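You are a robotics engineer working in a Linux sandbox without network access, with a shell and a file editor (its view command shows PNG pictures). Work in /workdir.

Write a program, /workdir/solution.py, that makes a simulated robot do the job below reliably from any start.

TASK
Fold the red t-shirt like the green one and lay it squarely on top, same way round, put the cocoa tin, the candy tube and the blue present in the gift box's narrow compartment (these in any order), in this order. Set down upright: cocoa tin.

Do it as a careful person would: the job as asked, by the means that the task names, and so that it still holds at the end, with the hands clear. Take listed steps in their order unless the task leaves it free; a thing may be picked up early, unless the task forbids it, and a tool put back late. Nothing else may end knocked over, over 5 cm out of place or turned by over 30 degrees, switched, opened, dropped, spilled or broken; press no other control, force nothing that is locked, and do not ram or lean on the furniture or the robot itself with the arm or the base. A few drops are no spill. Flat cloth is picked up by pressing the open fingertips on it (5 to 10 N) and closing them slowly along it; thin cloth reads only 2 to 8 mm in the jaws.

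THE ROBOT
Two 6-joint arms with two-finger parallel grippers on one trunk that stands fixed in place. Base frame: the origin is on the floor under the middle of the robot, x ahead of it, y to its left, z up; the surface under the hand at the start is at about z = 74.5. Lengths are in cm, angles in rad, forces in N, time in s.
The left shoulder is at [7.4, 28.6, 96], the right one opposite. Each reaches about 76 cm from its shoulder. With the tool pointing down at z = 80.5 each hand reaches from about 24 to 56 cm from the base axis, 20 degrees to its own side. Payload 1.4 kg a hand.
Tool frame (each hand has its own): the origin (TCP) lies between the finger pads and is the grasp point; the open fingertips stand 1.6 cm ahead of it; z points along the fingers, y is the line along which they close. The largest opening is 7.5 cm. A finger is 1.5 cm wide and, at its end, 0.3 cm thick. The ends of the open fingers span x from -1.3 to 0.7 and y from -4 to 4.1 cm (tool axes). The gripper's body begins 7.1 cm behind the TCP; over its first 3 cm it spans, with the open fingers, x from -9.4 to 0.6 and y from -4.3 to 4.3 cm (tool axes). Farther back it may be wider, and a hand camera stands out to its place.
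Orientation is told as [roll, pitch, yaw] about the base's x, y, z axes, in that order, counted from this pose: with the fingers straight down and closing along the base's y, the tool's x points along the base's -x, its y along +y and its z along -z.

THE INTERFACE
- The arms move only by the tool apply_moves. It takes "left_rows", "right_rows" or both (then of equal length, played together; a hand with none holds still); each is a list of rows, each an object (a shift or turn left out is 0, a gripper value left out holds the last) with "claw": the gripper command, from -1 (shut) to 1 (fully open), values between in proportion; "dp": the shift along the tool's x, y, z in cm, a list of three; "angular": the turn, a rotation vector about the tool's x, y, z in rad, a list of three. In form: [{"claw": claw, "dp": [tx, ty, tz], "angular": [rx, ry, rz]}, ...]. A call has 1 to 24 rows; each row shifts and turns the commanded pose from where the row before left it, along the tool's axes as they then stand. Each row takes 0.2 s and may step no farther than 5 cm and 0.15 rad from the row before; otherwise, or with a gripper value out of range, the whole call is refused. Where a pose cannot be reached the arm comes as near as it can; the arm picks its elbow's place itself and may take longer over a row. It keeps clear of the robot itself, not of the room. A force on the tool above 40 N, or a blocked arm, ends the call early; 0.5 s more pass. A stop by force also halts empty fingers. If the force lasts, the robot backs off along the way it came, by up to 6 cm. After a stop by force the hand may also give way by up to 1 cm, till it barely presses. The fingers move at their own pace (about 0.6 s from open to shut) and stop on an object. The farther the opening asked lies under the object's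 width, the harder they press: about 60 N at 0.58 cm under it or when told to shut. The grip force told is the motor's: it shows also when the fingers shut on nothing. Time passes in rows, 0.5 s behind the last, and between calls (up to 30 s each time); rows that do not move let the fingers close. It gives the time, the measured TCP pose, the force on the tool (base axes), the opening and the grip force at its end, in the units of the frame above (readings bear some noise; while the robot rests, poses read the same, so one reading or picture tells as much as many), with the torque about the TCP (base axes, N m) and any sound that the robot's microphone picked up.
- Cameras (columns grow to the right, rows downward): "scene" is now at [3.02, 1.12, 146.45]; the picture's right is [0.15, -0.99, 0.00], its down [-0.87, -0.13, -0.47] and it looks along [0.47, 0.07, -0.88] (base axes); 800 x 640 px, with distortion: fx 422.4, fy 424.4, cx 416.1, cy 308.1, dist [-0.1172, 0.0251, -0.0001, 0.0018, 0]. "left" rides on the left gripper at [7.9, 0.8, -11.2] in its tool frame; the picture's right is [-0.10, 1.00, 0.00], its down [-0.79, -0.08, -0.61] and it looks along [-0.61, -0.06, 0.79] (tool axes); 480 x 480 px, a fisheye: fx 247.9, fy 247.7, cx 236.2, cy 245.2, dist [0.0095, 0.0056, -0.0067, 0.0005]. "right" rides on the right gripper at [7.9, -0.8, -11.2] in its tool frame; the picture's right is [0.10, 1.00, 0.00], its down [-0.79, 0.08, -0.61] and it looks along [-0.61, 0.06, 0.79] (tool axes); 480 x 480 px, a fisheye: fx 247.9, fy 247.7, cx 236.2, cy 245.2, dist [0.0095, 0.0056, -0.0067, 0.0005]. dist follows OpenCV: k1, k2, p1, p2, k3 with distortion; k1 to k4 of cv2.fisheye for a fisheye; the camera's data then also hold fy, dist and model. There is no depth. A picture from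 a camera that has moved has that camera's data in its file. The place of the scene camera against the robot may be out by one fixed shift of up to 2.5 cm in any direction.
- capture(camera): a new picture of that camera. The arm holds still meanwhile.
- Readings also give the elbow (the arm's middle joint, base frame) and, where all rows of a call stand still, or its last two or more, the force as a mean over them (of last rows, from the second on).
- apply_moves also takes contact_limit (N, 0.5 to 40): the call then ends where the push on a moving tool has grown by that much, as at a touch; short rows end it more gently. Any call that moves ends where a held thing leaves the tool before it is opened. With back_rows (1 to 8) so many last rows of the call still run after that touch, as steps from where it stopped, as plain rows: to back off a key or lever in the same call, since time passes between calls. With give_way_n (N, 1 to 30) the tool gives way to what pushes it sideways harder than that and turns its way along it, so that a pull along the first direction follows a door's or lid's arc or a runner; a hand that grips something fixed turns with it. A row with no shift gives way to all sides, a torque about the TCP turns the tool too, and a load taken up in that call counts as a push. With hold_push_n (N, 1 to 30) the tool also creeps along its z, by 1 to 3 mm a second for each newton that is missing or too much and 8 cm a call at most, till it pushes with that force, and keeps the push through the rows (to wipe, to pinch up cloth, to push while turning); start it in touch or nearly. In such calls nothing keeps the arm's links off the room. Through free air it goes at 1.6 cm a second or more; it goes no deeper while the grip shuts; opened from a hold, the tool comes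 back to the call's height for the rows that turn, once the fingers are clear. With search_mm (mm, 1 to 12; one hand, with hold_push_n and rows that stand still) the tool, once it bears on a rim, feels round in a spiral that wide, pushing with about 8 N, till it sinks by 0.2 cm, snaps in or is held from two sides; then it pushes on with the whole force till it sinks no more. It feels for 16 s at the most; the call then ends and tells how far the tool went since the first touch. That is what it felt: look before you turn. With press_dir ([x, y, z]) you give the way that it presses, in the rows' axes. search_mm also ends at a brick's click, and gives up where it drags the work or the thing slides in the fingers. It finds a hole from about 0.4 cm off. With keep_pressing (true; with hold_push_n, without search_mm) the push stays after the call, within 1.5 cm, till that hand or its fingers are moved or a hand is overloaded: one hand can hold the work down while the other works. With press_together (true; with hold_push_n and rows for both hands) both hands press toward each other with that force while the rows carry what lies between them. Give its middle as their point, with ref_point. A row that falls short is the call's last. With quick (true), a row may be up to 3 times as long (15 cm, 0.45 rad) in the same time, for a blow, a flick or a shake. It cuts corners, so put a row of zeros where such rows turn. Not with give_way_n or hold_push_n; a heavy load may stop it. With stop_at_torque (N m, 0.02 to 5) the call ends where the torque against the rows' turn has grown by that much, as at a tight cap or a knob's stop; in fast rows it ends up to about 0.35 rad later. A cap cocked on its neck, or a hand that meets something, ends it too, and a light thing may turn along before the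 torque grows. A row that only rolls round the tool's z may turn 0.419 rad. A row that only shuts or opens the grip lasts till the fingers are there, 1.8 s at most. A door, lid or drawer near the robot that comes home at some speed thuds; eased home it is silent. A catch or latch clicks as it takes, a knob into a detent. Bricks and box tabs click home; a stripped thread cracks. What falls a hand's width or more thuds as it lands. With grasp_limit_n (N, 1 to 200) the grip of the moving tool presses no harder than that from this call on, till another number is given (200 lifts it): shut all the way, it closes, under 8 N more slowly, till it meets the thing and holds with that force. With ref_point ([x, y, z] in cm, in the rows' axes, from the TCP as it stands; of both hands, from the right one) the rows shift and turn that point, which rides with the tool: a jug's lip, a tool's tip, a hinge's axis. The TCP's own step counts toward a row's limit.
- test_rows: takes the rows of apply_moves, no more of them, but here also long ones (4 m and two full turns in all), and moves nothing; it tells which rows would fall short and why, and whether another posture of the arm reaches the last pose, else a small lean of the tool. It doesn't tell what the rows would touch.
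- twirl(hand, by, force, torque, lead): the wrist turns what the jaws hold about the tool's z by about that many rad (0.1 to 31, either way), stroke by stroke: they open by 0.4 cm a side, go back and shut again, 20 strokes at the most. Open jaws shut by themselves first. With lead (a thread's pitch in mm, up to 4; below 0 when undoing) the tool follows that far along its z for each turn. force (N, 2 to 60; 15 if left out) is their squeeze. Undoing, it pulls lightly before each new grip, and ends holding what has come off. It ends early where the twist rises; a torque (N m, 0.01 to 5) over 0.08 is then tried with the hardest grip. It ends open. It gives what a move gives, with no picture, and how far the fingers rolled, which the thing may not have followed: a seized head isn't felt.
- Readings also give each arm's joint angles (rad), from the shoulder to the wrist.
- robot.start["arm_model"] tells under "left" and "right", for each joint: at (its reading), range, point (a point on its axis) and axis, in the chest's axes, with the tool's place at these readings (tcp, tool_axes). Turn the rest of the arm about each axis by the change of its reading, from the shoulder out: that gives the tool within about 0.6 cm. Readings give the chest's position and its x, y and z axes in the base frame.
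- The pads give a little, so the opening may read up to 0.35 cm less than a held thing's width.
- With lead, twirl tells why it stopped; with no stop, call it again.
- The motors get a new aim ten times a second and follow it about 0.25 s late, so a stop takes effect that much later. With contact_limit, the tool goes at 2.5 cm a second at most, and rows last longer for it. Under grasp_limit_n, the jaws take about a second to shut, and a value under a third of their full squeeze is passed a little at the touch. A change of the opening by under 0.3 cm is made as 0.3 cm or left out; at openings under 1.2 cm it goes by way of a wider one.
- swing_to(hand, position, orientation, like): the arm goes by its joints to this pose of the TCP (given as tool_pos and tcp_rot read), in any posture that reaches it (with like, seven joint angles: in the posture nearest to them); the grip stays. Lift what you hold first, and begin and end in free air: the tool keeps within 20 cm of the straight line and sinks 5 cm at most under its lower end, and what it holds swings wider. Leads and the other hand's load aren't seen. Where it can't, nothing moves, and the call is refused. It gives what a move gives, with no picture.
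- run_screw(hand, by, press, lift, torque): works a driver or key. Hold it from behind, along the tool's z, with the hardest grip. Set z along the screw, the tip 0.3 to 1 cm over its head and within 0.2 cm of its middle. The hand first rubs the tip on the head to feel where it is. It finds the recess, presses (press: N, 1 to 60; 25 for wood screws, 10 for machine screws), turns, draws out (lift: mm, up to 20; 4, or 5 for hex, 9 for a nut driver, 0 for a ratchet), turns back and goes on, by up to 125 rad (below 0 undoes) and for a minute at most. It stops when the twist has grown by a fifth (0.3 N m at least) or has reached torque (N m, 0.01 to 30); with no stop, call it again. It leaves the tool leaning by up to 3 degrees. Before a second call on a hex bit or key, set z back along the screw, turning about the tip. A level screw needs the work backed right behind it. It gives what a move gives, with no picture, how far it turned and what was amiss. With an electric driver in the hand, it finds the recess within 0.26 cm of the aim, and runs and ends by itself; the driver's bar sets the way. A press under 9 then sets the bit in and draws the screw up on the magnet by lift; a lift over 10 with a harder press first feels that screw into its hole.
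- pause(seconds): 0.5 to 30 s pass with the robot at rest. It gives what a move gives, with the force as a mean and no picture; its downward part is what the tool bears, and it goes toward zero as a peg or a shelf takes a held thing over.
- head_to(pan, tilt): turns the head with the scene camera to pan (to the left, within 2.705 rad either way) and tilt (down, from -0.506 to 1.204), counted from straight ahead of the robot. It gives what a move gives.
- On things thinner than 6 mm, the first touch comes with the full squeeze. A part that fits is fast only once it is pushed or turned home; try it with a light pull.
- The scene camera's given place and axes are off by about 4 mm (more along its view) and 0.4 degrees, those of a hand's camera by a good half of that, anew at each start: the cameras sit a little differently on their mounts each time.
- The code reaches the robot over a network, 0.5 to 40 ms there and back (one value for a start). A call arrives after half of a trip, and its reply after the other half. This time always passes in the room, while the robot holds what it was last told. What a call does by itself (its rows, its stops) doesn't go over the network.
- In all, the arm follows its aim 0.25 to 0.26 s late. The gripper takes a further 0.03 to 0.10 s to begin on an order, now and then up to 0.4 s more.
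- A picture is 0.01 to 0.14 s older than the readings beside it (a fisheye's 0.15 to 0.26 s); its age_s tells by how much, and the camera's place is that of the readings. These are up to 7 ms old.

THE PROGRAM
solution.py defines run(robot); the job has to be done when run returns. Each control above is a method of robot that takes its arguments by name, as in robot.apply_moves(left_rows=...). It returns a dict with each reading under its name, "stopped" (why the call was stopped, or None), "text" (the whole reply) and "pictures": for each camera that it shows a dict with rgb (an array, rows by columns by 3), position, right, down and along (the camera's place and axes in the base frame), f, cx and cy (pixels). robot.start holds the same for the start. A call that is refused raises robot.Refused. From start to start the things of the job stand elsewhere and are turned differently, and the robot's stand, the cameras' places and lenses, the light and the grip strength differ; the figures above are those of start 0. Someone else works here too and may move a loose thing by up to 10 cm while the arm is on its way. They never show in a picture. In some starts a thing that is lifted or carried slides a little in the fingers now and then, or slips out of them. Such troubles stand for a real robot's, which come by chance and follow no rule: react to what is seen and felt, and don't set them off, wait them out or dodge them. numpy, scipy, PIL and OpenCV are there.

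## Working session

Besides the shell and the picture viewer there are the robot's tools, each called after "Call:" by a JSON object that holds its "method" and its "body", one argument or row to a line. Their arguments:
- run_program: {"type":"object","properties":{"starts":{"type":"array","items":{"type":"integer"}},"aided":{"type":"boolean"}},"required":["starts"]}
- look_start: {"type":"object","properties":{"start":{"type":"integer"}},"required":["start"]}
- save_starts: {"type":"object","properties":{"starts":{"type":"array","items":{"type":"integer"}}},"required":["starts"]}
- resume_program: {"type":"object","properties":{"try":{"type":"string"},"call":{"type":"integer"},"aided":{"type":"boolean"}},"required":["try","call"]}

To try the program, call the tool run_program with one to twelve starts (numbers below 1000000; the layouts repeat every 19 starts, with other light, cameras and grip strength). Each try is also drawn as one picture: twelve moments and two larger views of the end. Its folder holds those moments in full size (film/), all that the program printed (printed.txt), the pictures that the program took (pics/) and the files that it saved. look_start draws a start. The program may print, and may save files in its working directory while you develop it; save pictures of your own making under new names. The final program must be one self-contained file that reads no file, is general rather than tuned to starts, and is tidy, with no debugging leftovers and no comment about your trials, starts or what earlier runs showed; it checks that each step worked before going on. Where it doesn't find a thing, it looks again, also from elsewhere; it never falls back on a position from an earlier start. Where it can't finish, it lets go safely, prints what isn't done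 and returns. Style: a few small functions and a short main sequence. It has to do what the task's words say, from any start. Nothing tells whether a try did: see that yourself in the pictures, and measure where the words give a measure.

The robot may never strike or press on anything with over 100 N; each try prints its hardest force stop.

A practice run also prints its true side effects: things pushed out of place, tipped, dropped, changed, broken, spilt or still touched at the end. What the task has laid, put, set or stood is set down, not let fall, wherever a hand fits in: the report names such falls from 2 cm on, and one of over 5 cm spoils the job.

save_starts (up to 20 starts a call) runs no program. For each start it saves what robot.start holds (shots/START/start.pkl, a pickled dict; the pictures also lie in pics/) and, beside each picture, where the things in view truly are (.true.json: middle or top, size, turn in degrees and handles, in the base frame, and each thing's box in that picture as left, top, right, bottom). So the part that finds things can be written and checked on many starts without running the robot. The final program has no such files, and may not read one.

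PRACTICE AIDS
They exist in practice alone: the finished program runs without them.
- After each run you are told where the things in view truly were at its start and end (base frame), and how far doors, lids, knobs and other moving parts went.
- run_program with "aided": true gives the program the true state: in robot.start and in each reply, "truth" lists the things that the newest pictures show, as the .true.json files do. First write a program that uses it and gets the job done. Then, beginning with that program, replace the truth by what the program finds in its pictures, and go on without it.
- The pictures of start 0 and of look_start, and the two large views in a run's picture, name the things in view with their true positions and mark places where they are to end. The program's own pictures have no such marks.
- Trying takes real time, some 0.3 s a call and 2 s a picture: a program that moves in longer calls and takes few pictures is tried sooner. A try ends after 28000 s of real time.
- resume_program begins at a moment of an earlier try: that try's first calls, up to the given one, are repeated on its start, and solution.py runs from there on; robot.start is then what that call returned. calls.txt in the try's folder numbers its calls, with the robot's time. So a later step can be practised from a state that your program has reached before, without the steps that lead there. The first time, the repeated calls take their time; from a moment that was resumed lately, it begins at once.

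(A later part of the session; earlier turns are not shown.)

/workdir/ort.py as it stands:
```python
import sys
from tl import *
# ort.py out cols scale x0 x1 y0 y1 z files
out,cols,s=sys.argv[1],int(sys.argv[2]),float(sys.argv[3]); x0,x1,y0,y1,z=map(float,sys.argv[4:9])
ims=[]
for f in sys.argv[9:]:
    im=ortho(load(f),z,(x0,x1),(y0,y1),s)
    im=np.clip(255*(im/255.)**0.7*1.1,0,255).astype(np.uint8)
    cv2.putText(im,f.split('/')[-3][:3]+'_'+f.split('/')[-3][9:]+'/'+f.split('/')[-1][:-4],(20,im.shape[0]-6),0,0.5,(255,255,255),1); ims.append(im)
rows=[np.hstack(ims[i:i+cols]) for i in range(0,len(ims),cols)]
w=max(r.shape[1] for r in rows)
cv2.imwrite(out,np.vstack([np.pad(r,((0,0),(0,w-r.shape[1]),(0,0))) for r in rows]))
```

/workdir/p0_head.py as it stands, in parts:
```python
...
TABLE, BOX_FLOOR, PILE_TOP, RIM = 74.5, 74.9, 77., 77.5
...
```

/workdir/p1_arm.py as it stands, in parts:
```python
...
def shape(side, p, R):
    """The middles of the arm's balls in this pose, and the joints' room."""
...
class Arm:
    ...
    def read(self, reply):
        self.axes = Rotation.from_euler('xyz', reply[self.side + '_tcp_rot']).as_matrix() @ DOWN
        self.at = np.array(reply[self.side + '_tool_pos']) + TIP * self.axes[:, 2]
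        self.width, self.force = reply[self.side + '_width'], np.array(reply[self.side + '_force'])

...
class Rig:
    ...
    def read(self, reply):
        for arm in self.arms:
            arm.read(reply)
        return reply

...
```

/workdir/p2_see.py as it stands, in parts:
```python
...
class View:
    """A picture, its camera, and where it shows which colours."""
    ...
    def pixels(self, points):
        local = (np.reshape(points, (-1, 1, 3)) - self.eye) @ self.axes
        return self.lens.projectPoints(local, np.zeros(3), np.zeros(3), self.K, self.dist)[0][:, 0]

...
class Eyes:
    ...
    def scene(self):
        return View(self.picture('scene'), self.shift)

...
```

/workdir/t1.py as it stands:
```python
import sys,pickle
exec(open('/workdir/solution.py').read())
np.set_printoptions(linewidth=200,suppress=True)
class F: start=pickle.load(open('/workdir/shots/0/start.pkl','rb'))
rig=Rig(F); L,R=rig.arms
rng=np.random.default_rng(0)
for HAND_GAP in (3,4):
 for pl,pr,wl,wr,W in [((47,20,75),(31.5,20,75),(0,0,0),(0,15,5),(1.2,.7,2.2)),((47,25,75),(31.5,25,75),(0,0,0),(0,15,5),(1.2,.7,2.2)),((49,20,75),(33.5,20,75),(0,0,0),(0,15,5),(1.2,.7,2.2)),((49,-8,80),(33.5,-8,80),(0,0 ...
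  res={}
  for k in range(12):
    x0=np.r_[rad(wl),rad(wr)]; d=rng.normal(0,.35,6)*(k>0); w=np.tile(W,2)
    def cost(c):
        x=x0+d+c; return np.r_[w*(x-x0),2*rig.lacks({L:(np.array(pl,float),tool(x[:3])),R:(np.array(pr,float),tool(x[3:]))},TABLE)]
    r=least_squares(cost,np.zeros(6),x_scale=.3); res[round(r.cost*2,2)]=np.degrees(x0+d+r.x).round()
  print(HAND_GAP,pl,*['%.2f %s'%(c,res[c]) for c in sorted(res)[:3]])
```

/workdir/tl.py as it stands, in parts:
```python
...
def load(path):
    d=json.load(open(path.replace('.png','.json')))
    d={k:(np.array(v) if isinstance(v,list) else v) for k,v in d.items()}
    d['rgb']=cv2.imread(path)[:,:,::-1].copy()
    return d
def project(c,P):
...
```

```bash
cd /workdir && for n in 0 1 4 7 12; do grep -A3 '^down' runs/017_start$n/log.txt | tail -2 | head -1 | cut -c14-; done; grep -A3 '^down' runs/017_start1/log.txt | tail -4 | head -1;  grep -A3 '^down' runs/017_start3/log.txt | tail -4
sed -i 's/(0,0,0),(0,15,5),(1.2,.7,2.2)/(0,0,6),(0,15,8),(1.2,.7,5)/g; s/for HAND_GAP in (3,4)/for HAND_GAP in (3,)/; s/,((49,-8,80).*\]:/,((50,24,75),(34.5,24,75),(0,0,6),(0,15,8),(1.2,.7,5))]:/' t1.py; python t1.py
```

```text
l [52.3 23.5 75.1] d[-0.7 -0.3 -2.3] a[11.  5.  3.] F[-4.  1.  6.] w 0.69 | r [35.7 22.8 76.3] d[-2.5 -4.2 -5.9] a[13. 37. 10.] F[-1. -1. 10.] w 0.50
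l [49.  25.2 75.4] d[-5.7 -8.3 -2.1] a[-1. 17. 15.] F[14. 31.  2.] w 0.55 | r [34.5 19.5 75.2] d[-1.4  3.9 -5.6] a[ 3. 28.  1.] F[ -7. -16.  21.] w 0.00
 l [49.3 20.3 75.2] d[-1.2  0.  -2.2] a[-4.  2. -1.] F[5. 1. 9.] w 0.68 | r [34.4 23.5 76.5] d[-0.9 -3.8 -6.2] a[ 5. 32. 14.] F[-5. -5. 11.] w 0.68
l [48.9 21.6 75.1] d[-1.  -0.2 -2. ] a[-0.  2.  1.] F[ 4. -1.  8.] w 0.65 | r [34.6 19.9 75.2] d[-2.  -2.7 -4.9] a[14. 32. 11.] F[-1. -3. 10.] w 0.60
l [54.  20.9 75.1] d[-1.4 -0.7 -2.6] a[ 6. 10.  4.] F[ 3.  1. 10.] w 0.69 | r [37.5 19.7 76. ] d[-2.4 -4.  -5.2] a[ 5. 37.  8.] F[-1. -1.  8.] w 0.65
down    t=92 l [50.5 24.9 76.1] d[-7.2 -8.  -2.8] a[-1. 20. 14.] F[12. 30.  1.] w 6.03 | r [34.5 17.2 75.5] d[-1.5  6.2 -5.8] a[ 3. 29. -5.] F[-12. -29.  21.] w 5.70
down    t=59 l [45.6  8.8 74.7] d[-0.5  0.1 -2. ] a[-19.   0.   2.] F[-1.  2.  5.] w 3.64
   off [array([-0.2,  0.1])]
shut    t=65 l [45.5  8.7 74.6] d[-0.5  0.3 -1.9] a[-19.  -0.   2.] F[-4.  2.  5.] w 0.00
   widths [0.0]
3 (47, 20, 75) 0.50 [ 32. -10.   5.   1.  15.  10.] 0.51 [ 32. -11.   4.   1.  15.  10.] 0.53 [ 33. -10.   4.   5.  15.   9.]
3 (47, 25, 75) 0.70 [-14.  -4.   5.  34.  36.   9.] 0.77 [-19.  23.   5.  32.  34.   9.] 1.01 [-38.  17.   4.  20.  23.  12.]
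3 (49, 20, 75) 0.37 [27. -4.  5. -2. 25.  9.] 0.38 [28. -3.  5. -1. 26.  9.] 0.45 [-19.  26.   5.  17.  33.   9.]
3 (50, 24, 75) 0.25 [-6.  2.  5. 16. 43.  8.] 0.35 [-19.  28.   5.   3.  34.   9.] 0.46 [27.  2.  5.  3. 35. 11.]
```

```bash
cd /workdir
python - <<'E'
import json,numpy as np
for n in range(19):
    T={t['name']:t for t in json.load(open(f'/workdir/shots/{n}/pics/000_scene.true.json'))['things']}
    b=T['flat gift box']; c=np.array(b['centre'][:2]); a=np.radians(b['yaw']+90); u=np.array([np.cos(a),np.sin(a)]); v=np.array([-u[1],u[0]])
    k=c+13.25*u
    print(n,'box',c,round(b['yaw']+90),'r',[int(np.linalg.norm(k+s*v-[6,-30])) for s in (-7.5,-1,5.5)],*['%s %s'%(m[:5],np.round(T[m]['centre'][:2]).astype(int)) if m in T else m[:5]+' -' for m in ('cocoa tin','candy tube','blue present')])
E
python ort.py v/a.png 6 4 10 90 -70 10 74.5 $(for n in 0 1 3 4 7 12; do echo runs/017_start$n/pics/005_scene.png; done)
```

```text
0 box [ 47.8 -13.8] 1 r [55, 57, 59] cocoa [ 37 -38] candy [ 29 -40] blue  [ 52 -40]
1 box [ 46.2 -17.4] -2 r [53, 54, 56] cocoa [ 34 -35] candy [ 23 -31] blue  [ 43 -36]
2 box [ 49.  -16.2] -2 r [56, 57, 59] cocoa [ 24 -35] candy [ 46 -34] blue  [ 40 -41]
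3 box [46.3 -9.2] -1 r [54, 56, 59] cocoa [ 51 -30] candy [ 28 -28] blue  [ 38 -34]
4 box [ 43.9 -14. ] 7 r [52, 53, 55] cocoa [ 32 -35] candy [ 56 -36] blue  [ 41 -34]
5 box [ 46.5 -15.9] -10 r [52, 54, 57] cocoa [ 52 -41] candy [ 22 -27] blue  [ 43 -38]
6 box [ 42.3 -13.7] -5 r [49, 51, 54] cocoa [ 30 -40] candy [ 36 -32] blue  [ 51 -41]
7 box [ 40.7 -18.7] 3 r [48, 49, 50] cocoa [ 24 -39] candy [ 40 -41] blue  [ 49 -39]
8 box [ 49.1 -16.6] 17 r [58, 58, 58] cocoa [ 48 -40] candy [ 26 -38] blue  [ 40 -39]
9 box [ 50.8 -10.1] -5 r [58, 60, 63] cocoa [ 34 -33] candy [ 54 -33] blue  [ 47 -32]
10 box [ 35.  -10.1] 1 r [44, 46, 49] cocoa [ 21 -32] candy [ 38 -28] blue  [ 46 -35]
11 box [ 43.2 -11. ] -7 r [50, 52, 55] cocoa [ 25 -34] candy [ 33 -34] blue  [ 54 -37]
12 box [ 53.2 -18.1] 11 r [62, 61, 62] cocoa [ 33 -38] candy [ 40 -41] blue  [ 54 -41]
13 box [44.4 -7.3] -1 r [53, 55, 58] cocoa [ 31 -30] candy [ 42 -26] blue  [ 48 -25]
14 box [ 54.9 -12.1] 7 r [64, 64, 66] cocoa [ 54 -35] candy [ 29 -20] blue  [ 31 -32]
15 box [ 46.9 -13.6] 1 r [55, 56, 58] cocoa [ 51 -33] candy [ 39 -33] blue  [ 30 -31]
16 box [ 52.7 -21.4] -14 r [57, 59, 61] cocoa [ 34 -44] candy [ 56 -46] blue  [ 43 -45]
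17 box [ 46.4 -11.7] -2 r [54, 56, 58] cocoa [ 43 -30] candy [ 54 -30] blue  [ 31 -31]
18 box [ 54.7 -19.4] 6 r [62, 62, 63] cocoa [ 42 -45] candy [ 50 -49] blue  [ 55 -41]Traceback (most recent call last):
  File "/workdir/ort.py", line 7, in <module>
    im=ortho(load(f),z,(x0,x1),(y0,y1),s)
             ~~~~^^^
  File "/workdir/tl.py", line 3, in load
    d=json.load(open(path.replace('.png','.json')))
                ~~~~^^^^^^^^^^^^^^^^^^^^^^^^^^^^^^
FileNotFoundError: [Errno 2] No such file or directory: 'runs/017_start4/pics/005_scene.json'
```

View /workdir/v/a.png

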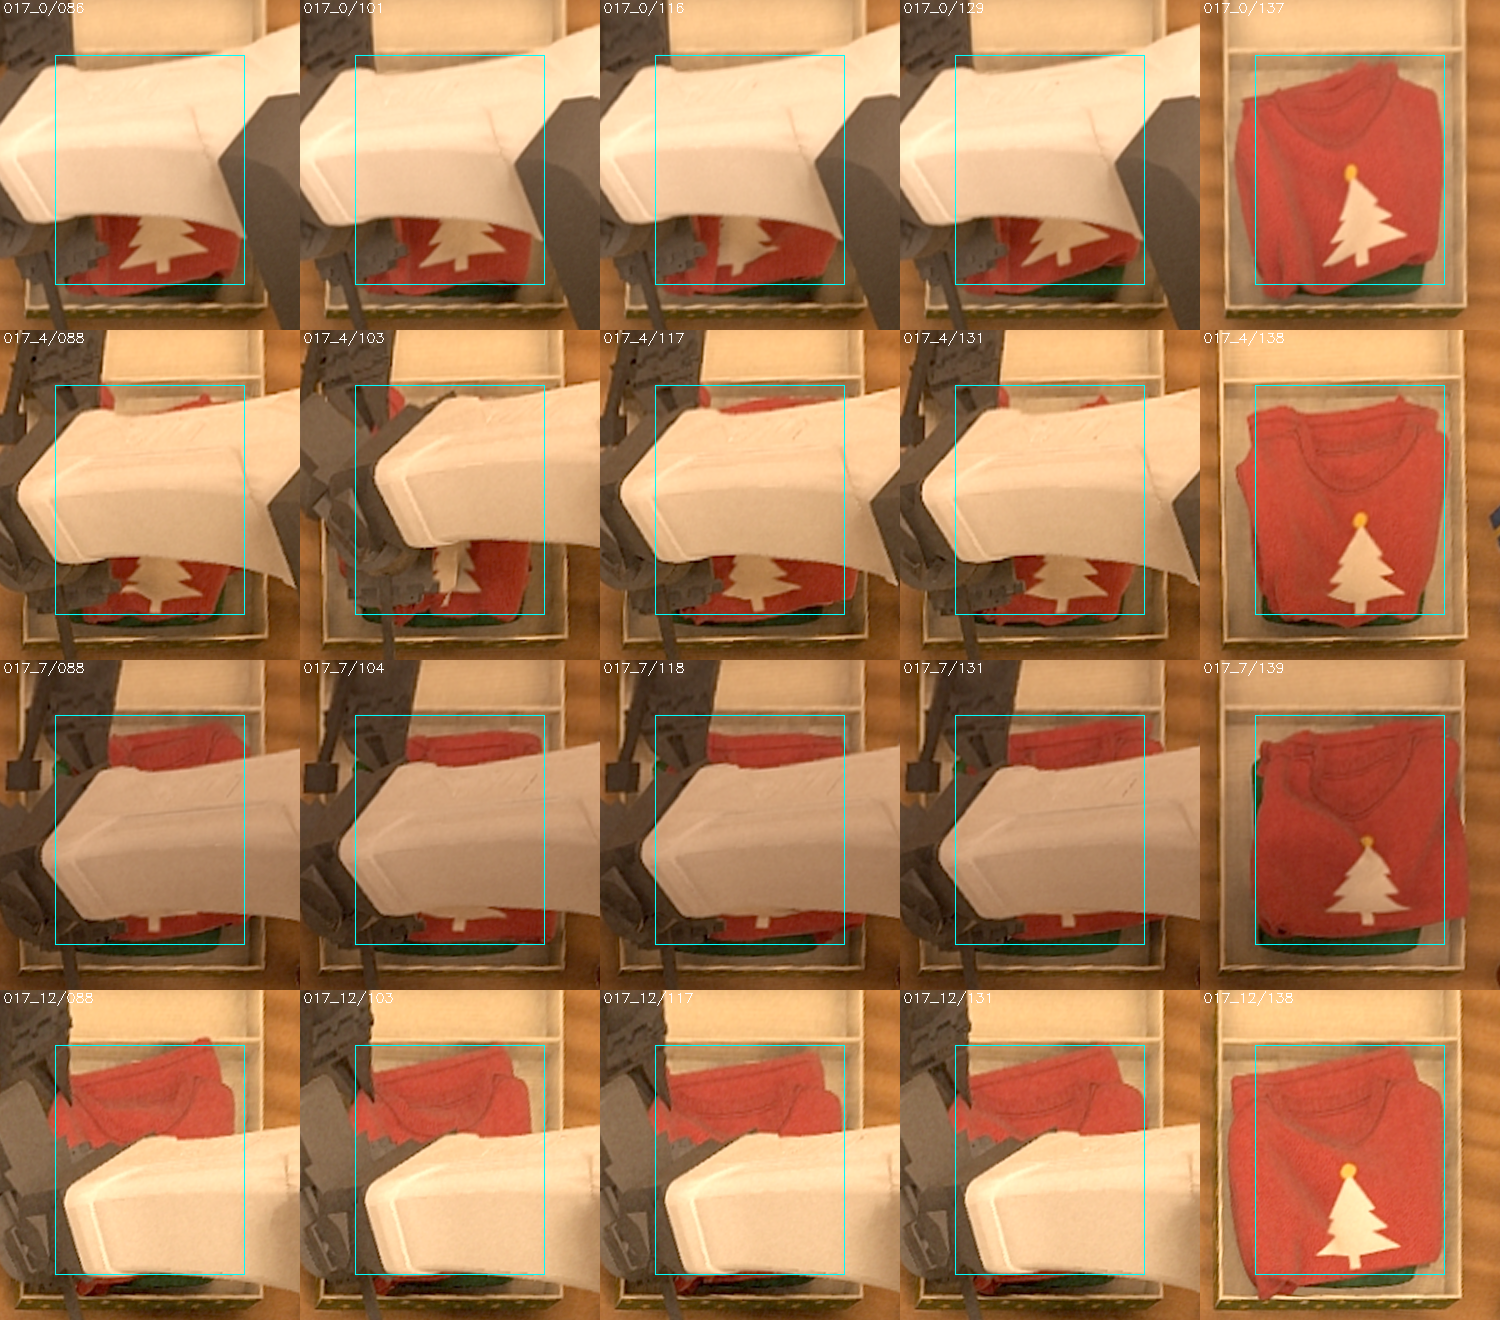

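```bash
cd /workdir && rm v/a.png; python ort.py v/a.png 6 3.6 10 90 -70 10 74.5 $(for n in 0 1 3 4 7 12; do ls runs/017_start$n/pics/*scene.png | sed -n 2p; done)
```

```text
(no output)
```

View /workdir/v/a.png

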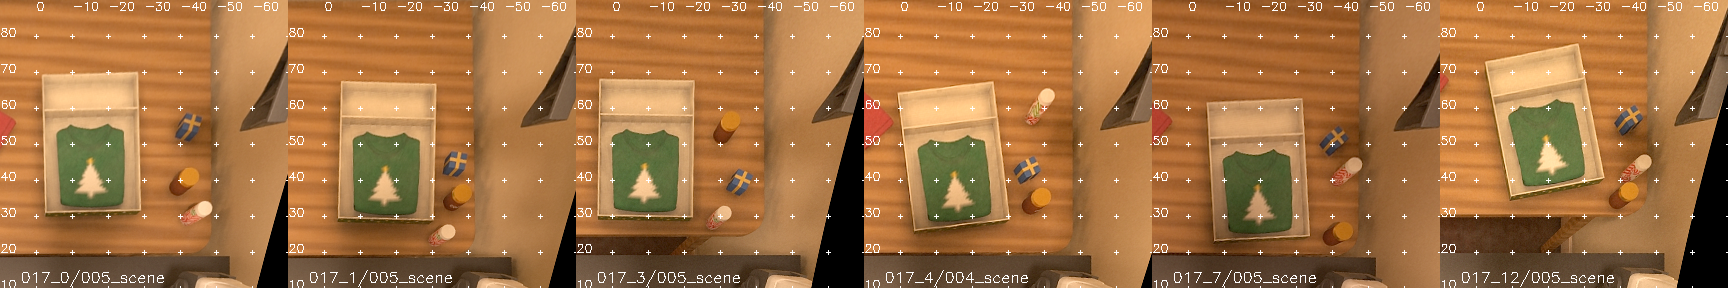

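```bash
cd /workdir && rm v/a.png; python - <<'E'
from tl import *
import glob
exec(open('p0_head.py').read()); exec(open('p2_see.py').read())
rows=[]
for kind in ('rgb','rg','gb'):
  ims=[]
  for n in (0,1,3,4,7,12):
    f=sorted(glob.glob(f'runs/017_start{n}/pics/*scene.png'))[1]; c=load(f); v=View(c)
    T={t['name']:t for t in json.load(open(f'shots/{n}/pics/000_scene.true.json'))['things']}
    for k in ('cocoa tin','candy tube','blue present'):
        x,y=project(c,T[k]['centre']).astype(int); sl=np.s_[y-30:y+30,x-30:x+30]
        im=c['rgb'][sl][:,:,::-1] if kind=='rgb' else cv2.applyColorMap(np.clip((getattr(v,kind)[sl]+.5)*110,0,255).astype('uint8'),cv2.COLORMAP_TURBO)
        ims.append(cv2.resize(im,(170,170),interpolation=cv2.INTER_NEAREST))
        if kind=='rgb':
            top=np.array(T[k]['centre'])+[0,0,T[k]['centre'][2]-74.5]; a,b=project(c,top).astype(int); 
            print(n,k[:5],'top %.2f %.2f %d'%tuple(np.median(m[b-2:b+3,a-2:a+3]) for m in (v.rg,v.gb,v.light)),end=' | ')
    if kind=='rgb': print('wood %.2f %.2f %d'%tuple(np.median(m[200:230,400:440]) for m in (v.rg,v.gb,v.light)))
  rows+= [np.hstack(ims[:9]),np.hstack(ims[9:])]
cv2.imwrite('v/a.png',np.vstack(rows))
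E
```

```text
0 cocoa top 0.61 1.52 190 | 0 candy top 0.28 0.35 220 | 0 blue  top 0.04 -0.11 57 | wood 0.61 0.84 163
1 cocoa top 0.66 1.75 167 | 1 candy top 0.32 0.42 210 | 1 blue  top 0.49 1.08 189 | wood 0.64 0.91 162
3 cocoa top 0.65 1.65 175 | 3 candy top 0.32 0.41 204 | 3 blue  top 0.47 1.05 194 | wood 0.64 0.88 138
4 cocoa top 0.65 1.68 192 | 4 candy top 0.33 0.44 224 | 4 blue  top 0.25 0.27 97 | wood 0.65 0.92 171
7 cocoa top 0.69 1.69 143 | 7 candy top 0.36 0.45 172 | 7 blue  top 0.53 0.91 136 | wood 0.68 0.92 134
12 cocoa top 0.62 1.66 190 | 12 candy top 0.33 0.46 206 | 12 blue  top 0.01 -0.07 57 | wood 1.10 0.57 166
```

View /workdir/v/a.png

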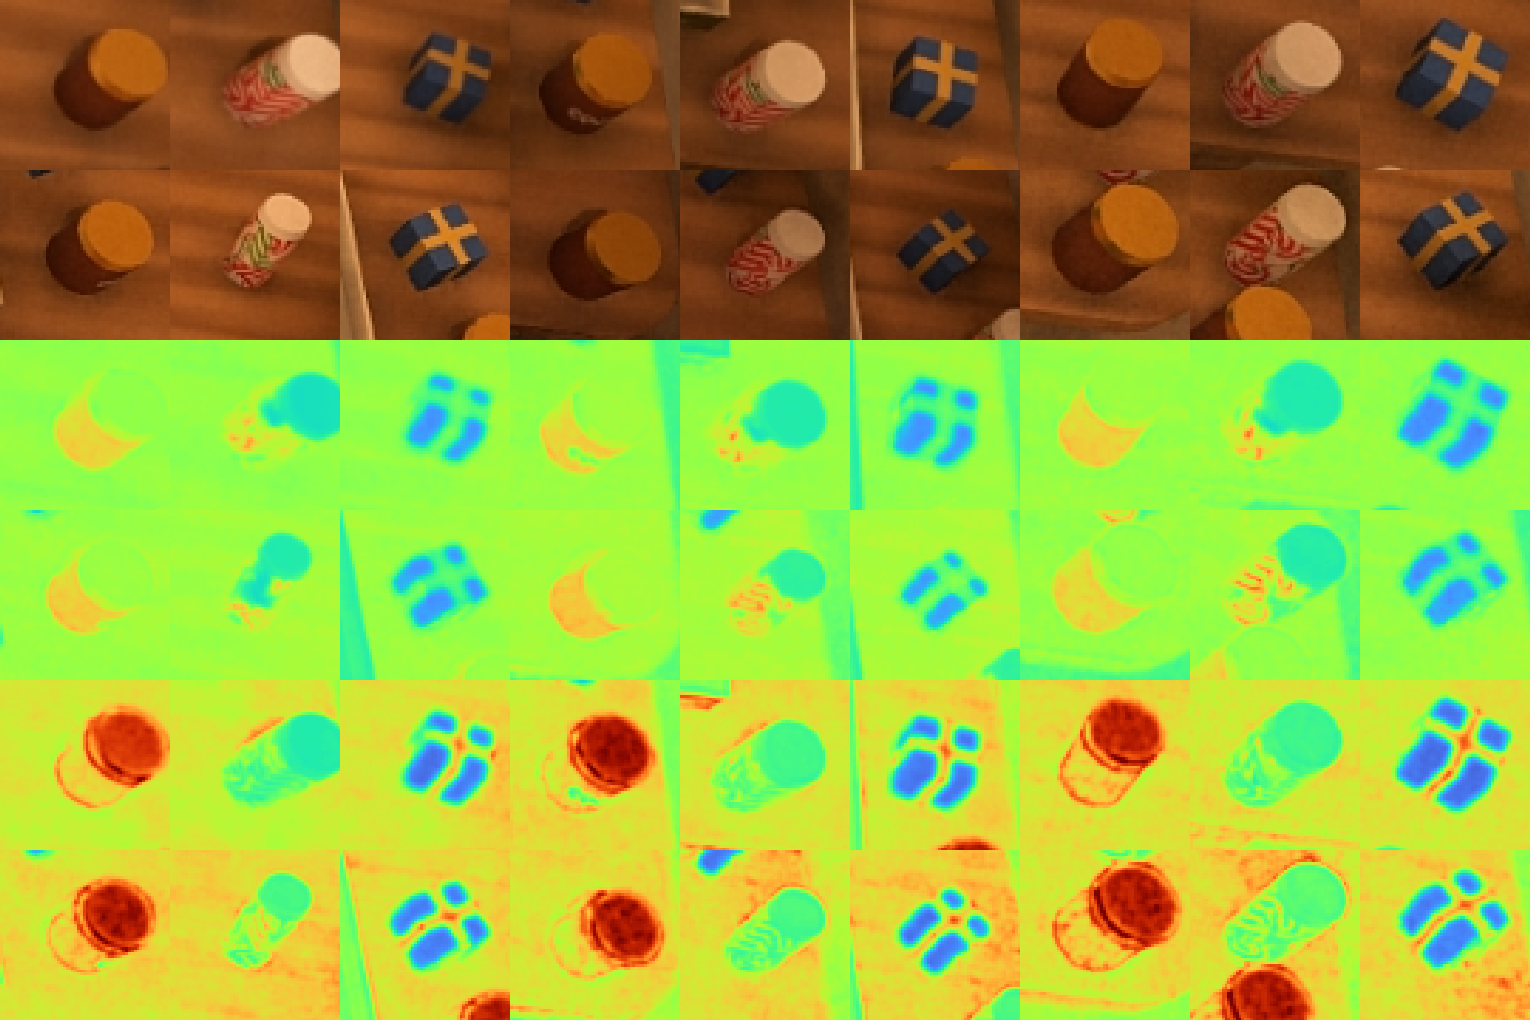

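```bash
cd /workdir && cat > t2.py <<'E'
from tl import *
import glob
exec(open('p0_head.py').read()); exec(open('p2_see.py').read())
def table_edge(view):
    ys = np.arange(-62, -34, .25)
    px = view.pixels([(x, y, TABLE) for y in ys for x in range(40, 76, 2)]).astype(int)
    px = np.clip(px, 0, np.array(view.rg.shape[::-1]) - 1)
    warmth = np.median((view.rg + view.gb)[px[:, 1], px[:, 0]].reshape(len(ys), -1), 1)
    k=np.argmax(warmth[8:] - warmth[:-8])
    return ys[k + 4], warmth[k].round(2), warmth[k+8].round(2), warmth[max(k-16,0)].round(2)
for f in [sorted(glob.glob(d+'/pics/*scene.png'))[1] for d in sorted(glob.glob('runs/01[4-7]_*'))]:
    print(f[5:-19],*table_edge(View(load(f),np.array([0,0,-1.3]))),end=' | ')
print()
for n in range(19):
    print(n,*table_edge(View(load(f'shots/{n}/pics/000_scene.png'),np.array([0,0,-1.3]))),end=' | ')
E
python t2.py
```

```text
014_start0 -46.25 0.76 1.48 1.01 | 014_start12 -43.5 0.87 1.5 1.02 | 014_start23 -45.5 0.8 1.48 1.04 | 014_start4 -46.25 0.85 1.55 1.12 | 014_start9 -41.75 1.05 1.63 0.73 | 015_start0 -46.25 0.76 1.48 1.01 | 015_start12 -45.0 0.71 1.28 1.09 | 015_start4 -46.25 0.85 1.55 1.12 | 015_start9 -41.75 1.05 1.63 0.73 | 016_start0 -47.5 1.04 1.53 1.11 | 016_start1 -40.75 1.04 1.6 1.12 | 016_start3 -41.25 1.0 1.57 1.08 | 016_start4 -47.0 1.15 1.7 1.25 | 017_start0 -47.5 1.03 1.52 1.12 | 017_start1 -40.75 1.04 1.59 1.12 | 017_start12 -46.5 1.05 1.57 1.14 | 017_start3 -41.5 1.0 1.57 1.08 | 017_start4 -47.0 1.15 1.69 1.24 | 017_start7 -46.5 1.1 1.65 1.23 | 
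0 -35.75 0.73 1.46 1.49 | 1 -42.5 0.76 0.94 1.1 | 2 -47.5 0.89 1.73 0.87 | 3 -39.75 0.91 1.46 0.87 | 4 -47.0 1.04 1.61 1.11 | 5 -35.5 0.72 1.55 0.88 | 6 -37.25 1.09 1.65 0.91 | 7 -36.5 0.91 1.63 1.42 | 8 -36.5 0.67 1.44 1.59 | 9 -37.75 0.76 0.88 0.82 | 10 -41.5 1.02 1.65 1.04 | 11 -41.0 0.85 1.46 0.71 | 12 -42.25 1.04 1.53 0.83 | 13 -39.5 0.84 1.48 0.72 | 14 -40.5 1.05 1.62 0.97 | 15 -42.75 0.87 1.51 0.81 | 16 -45.75 0.9 1.58 1.64 | 17 -41.5 1.08 1.7 1.15 | 18 -35.75 0.78 1.48 1.5 | 
```

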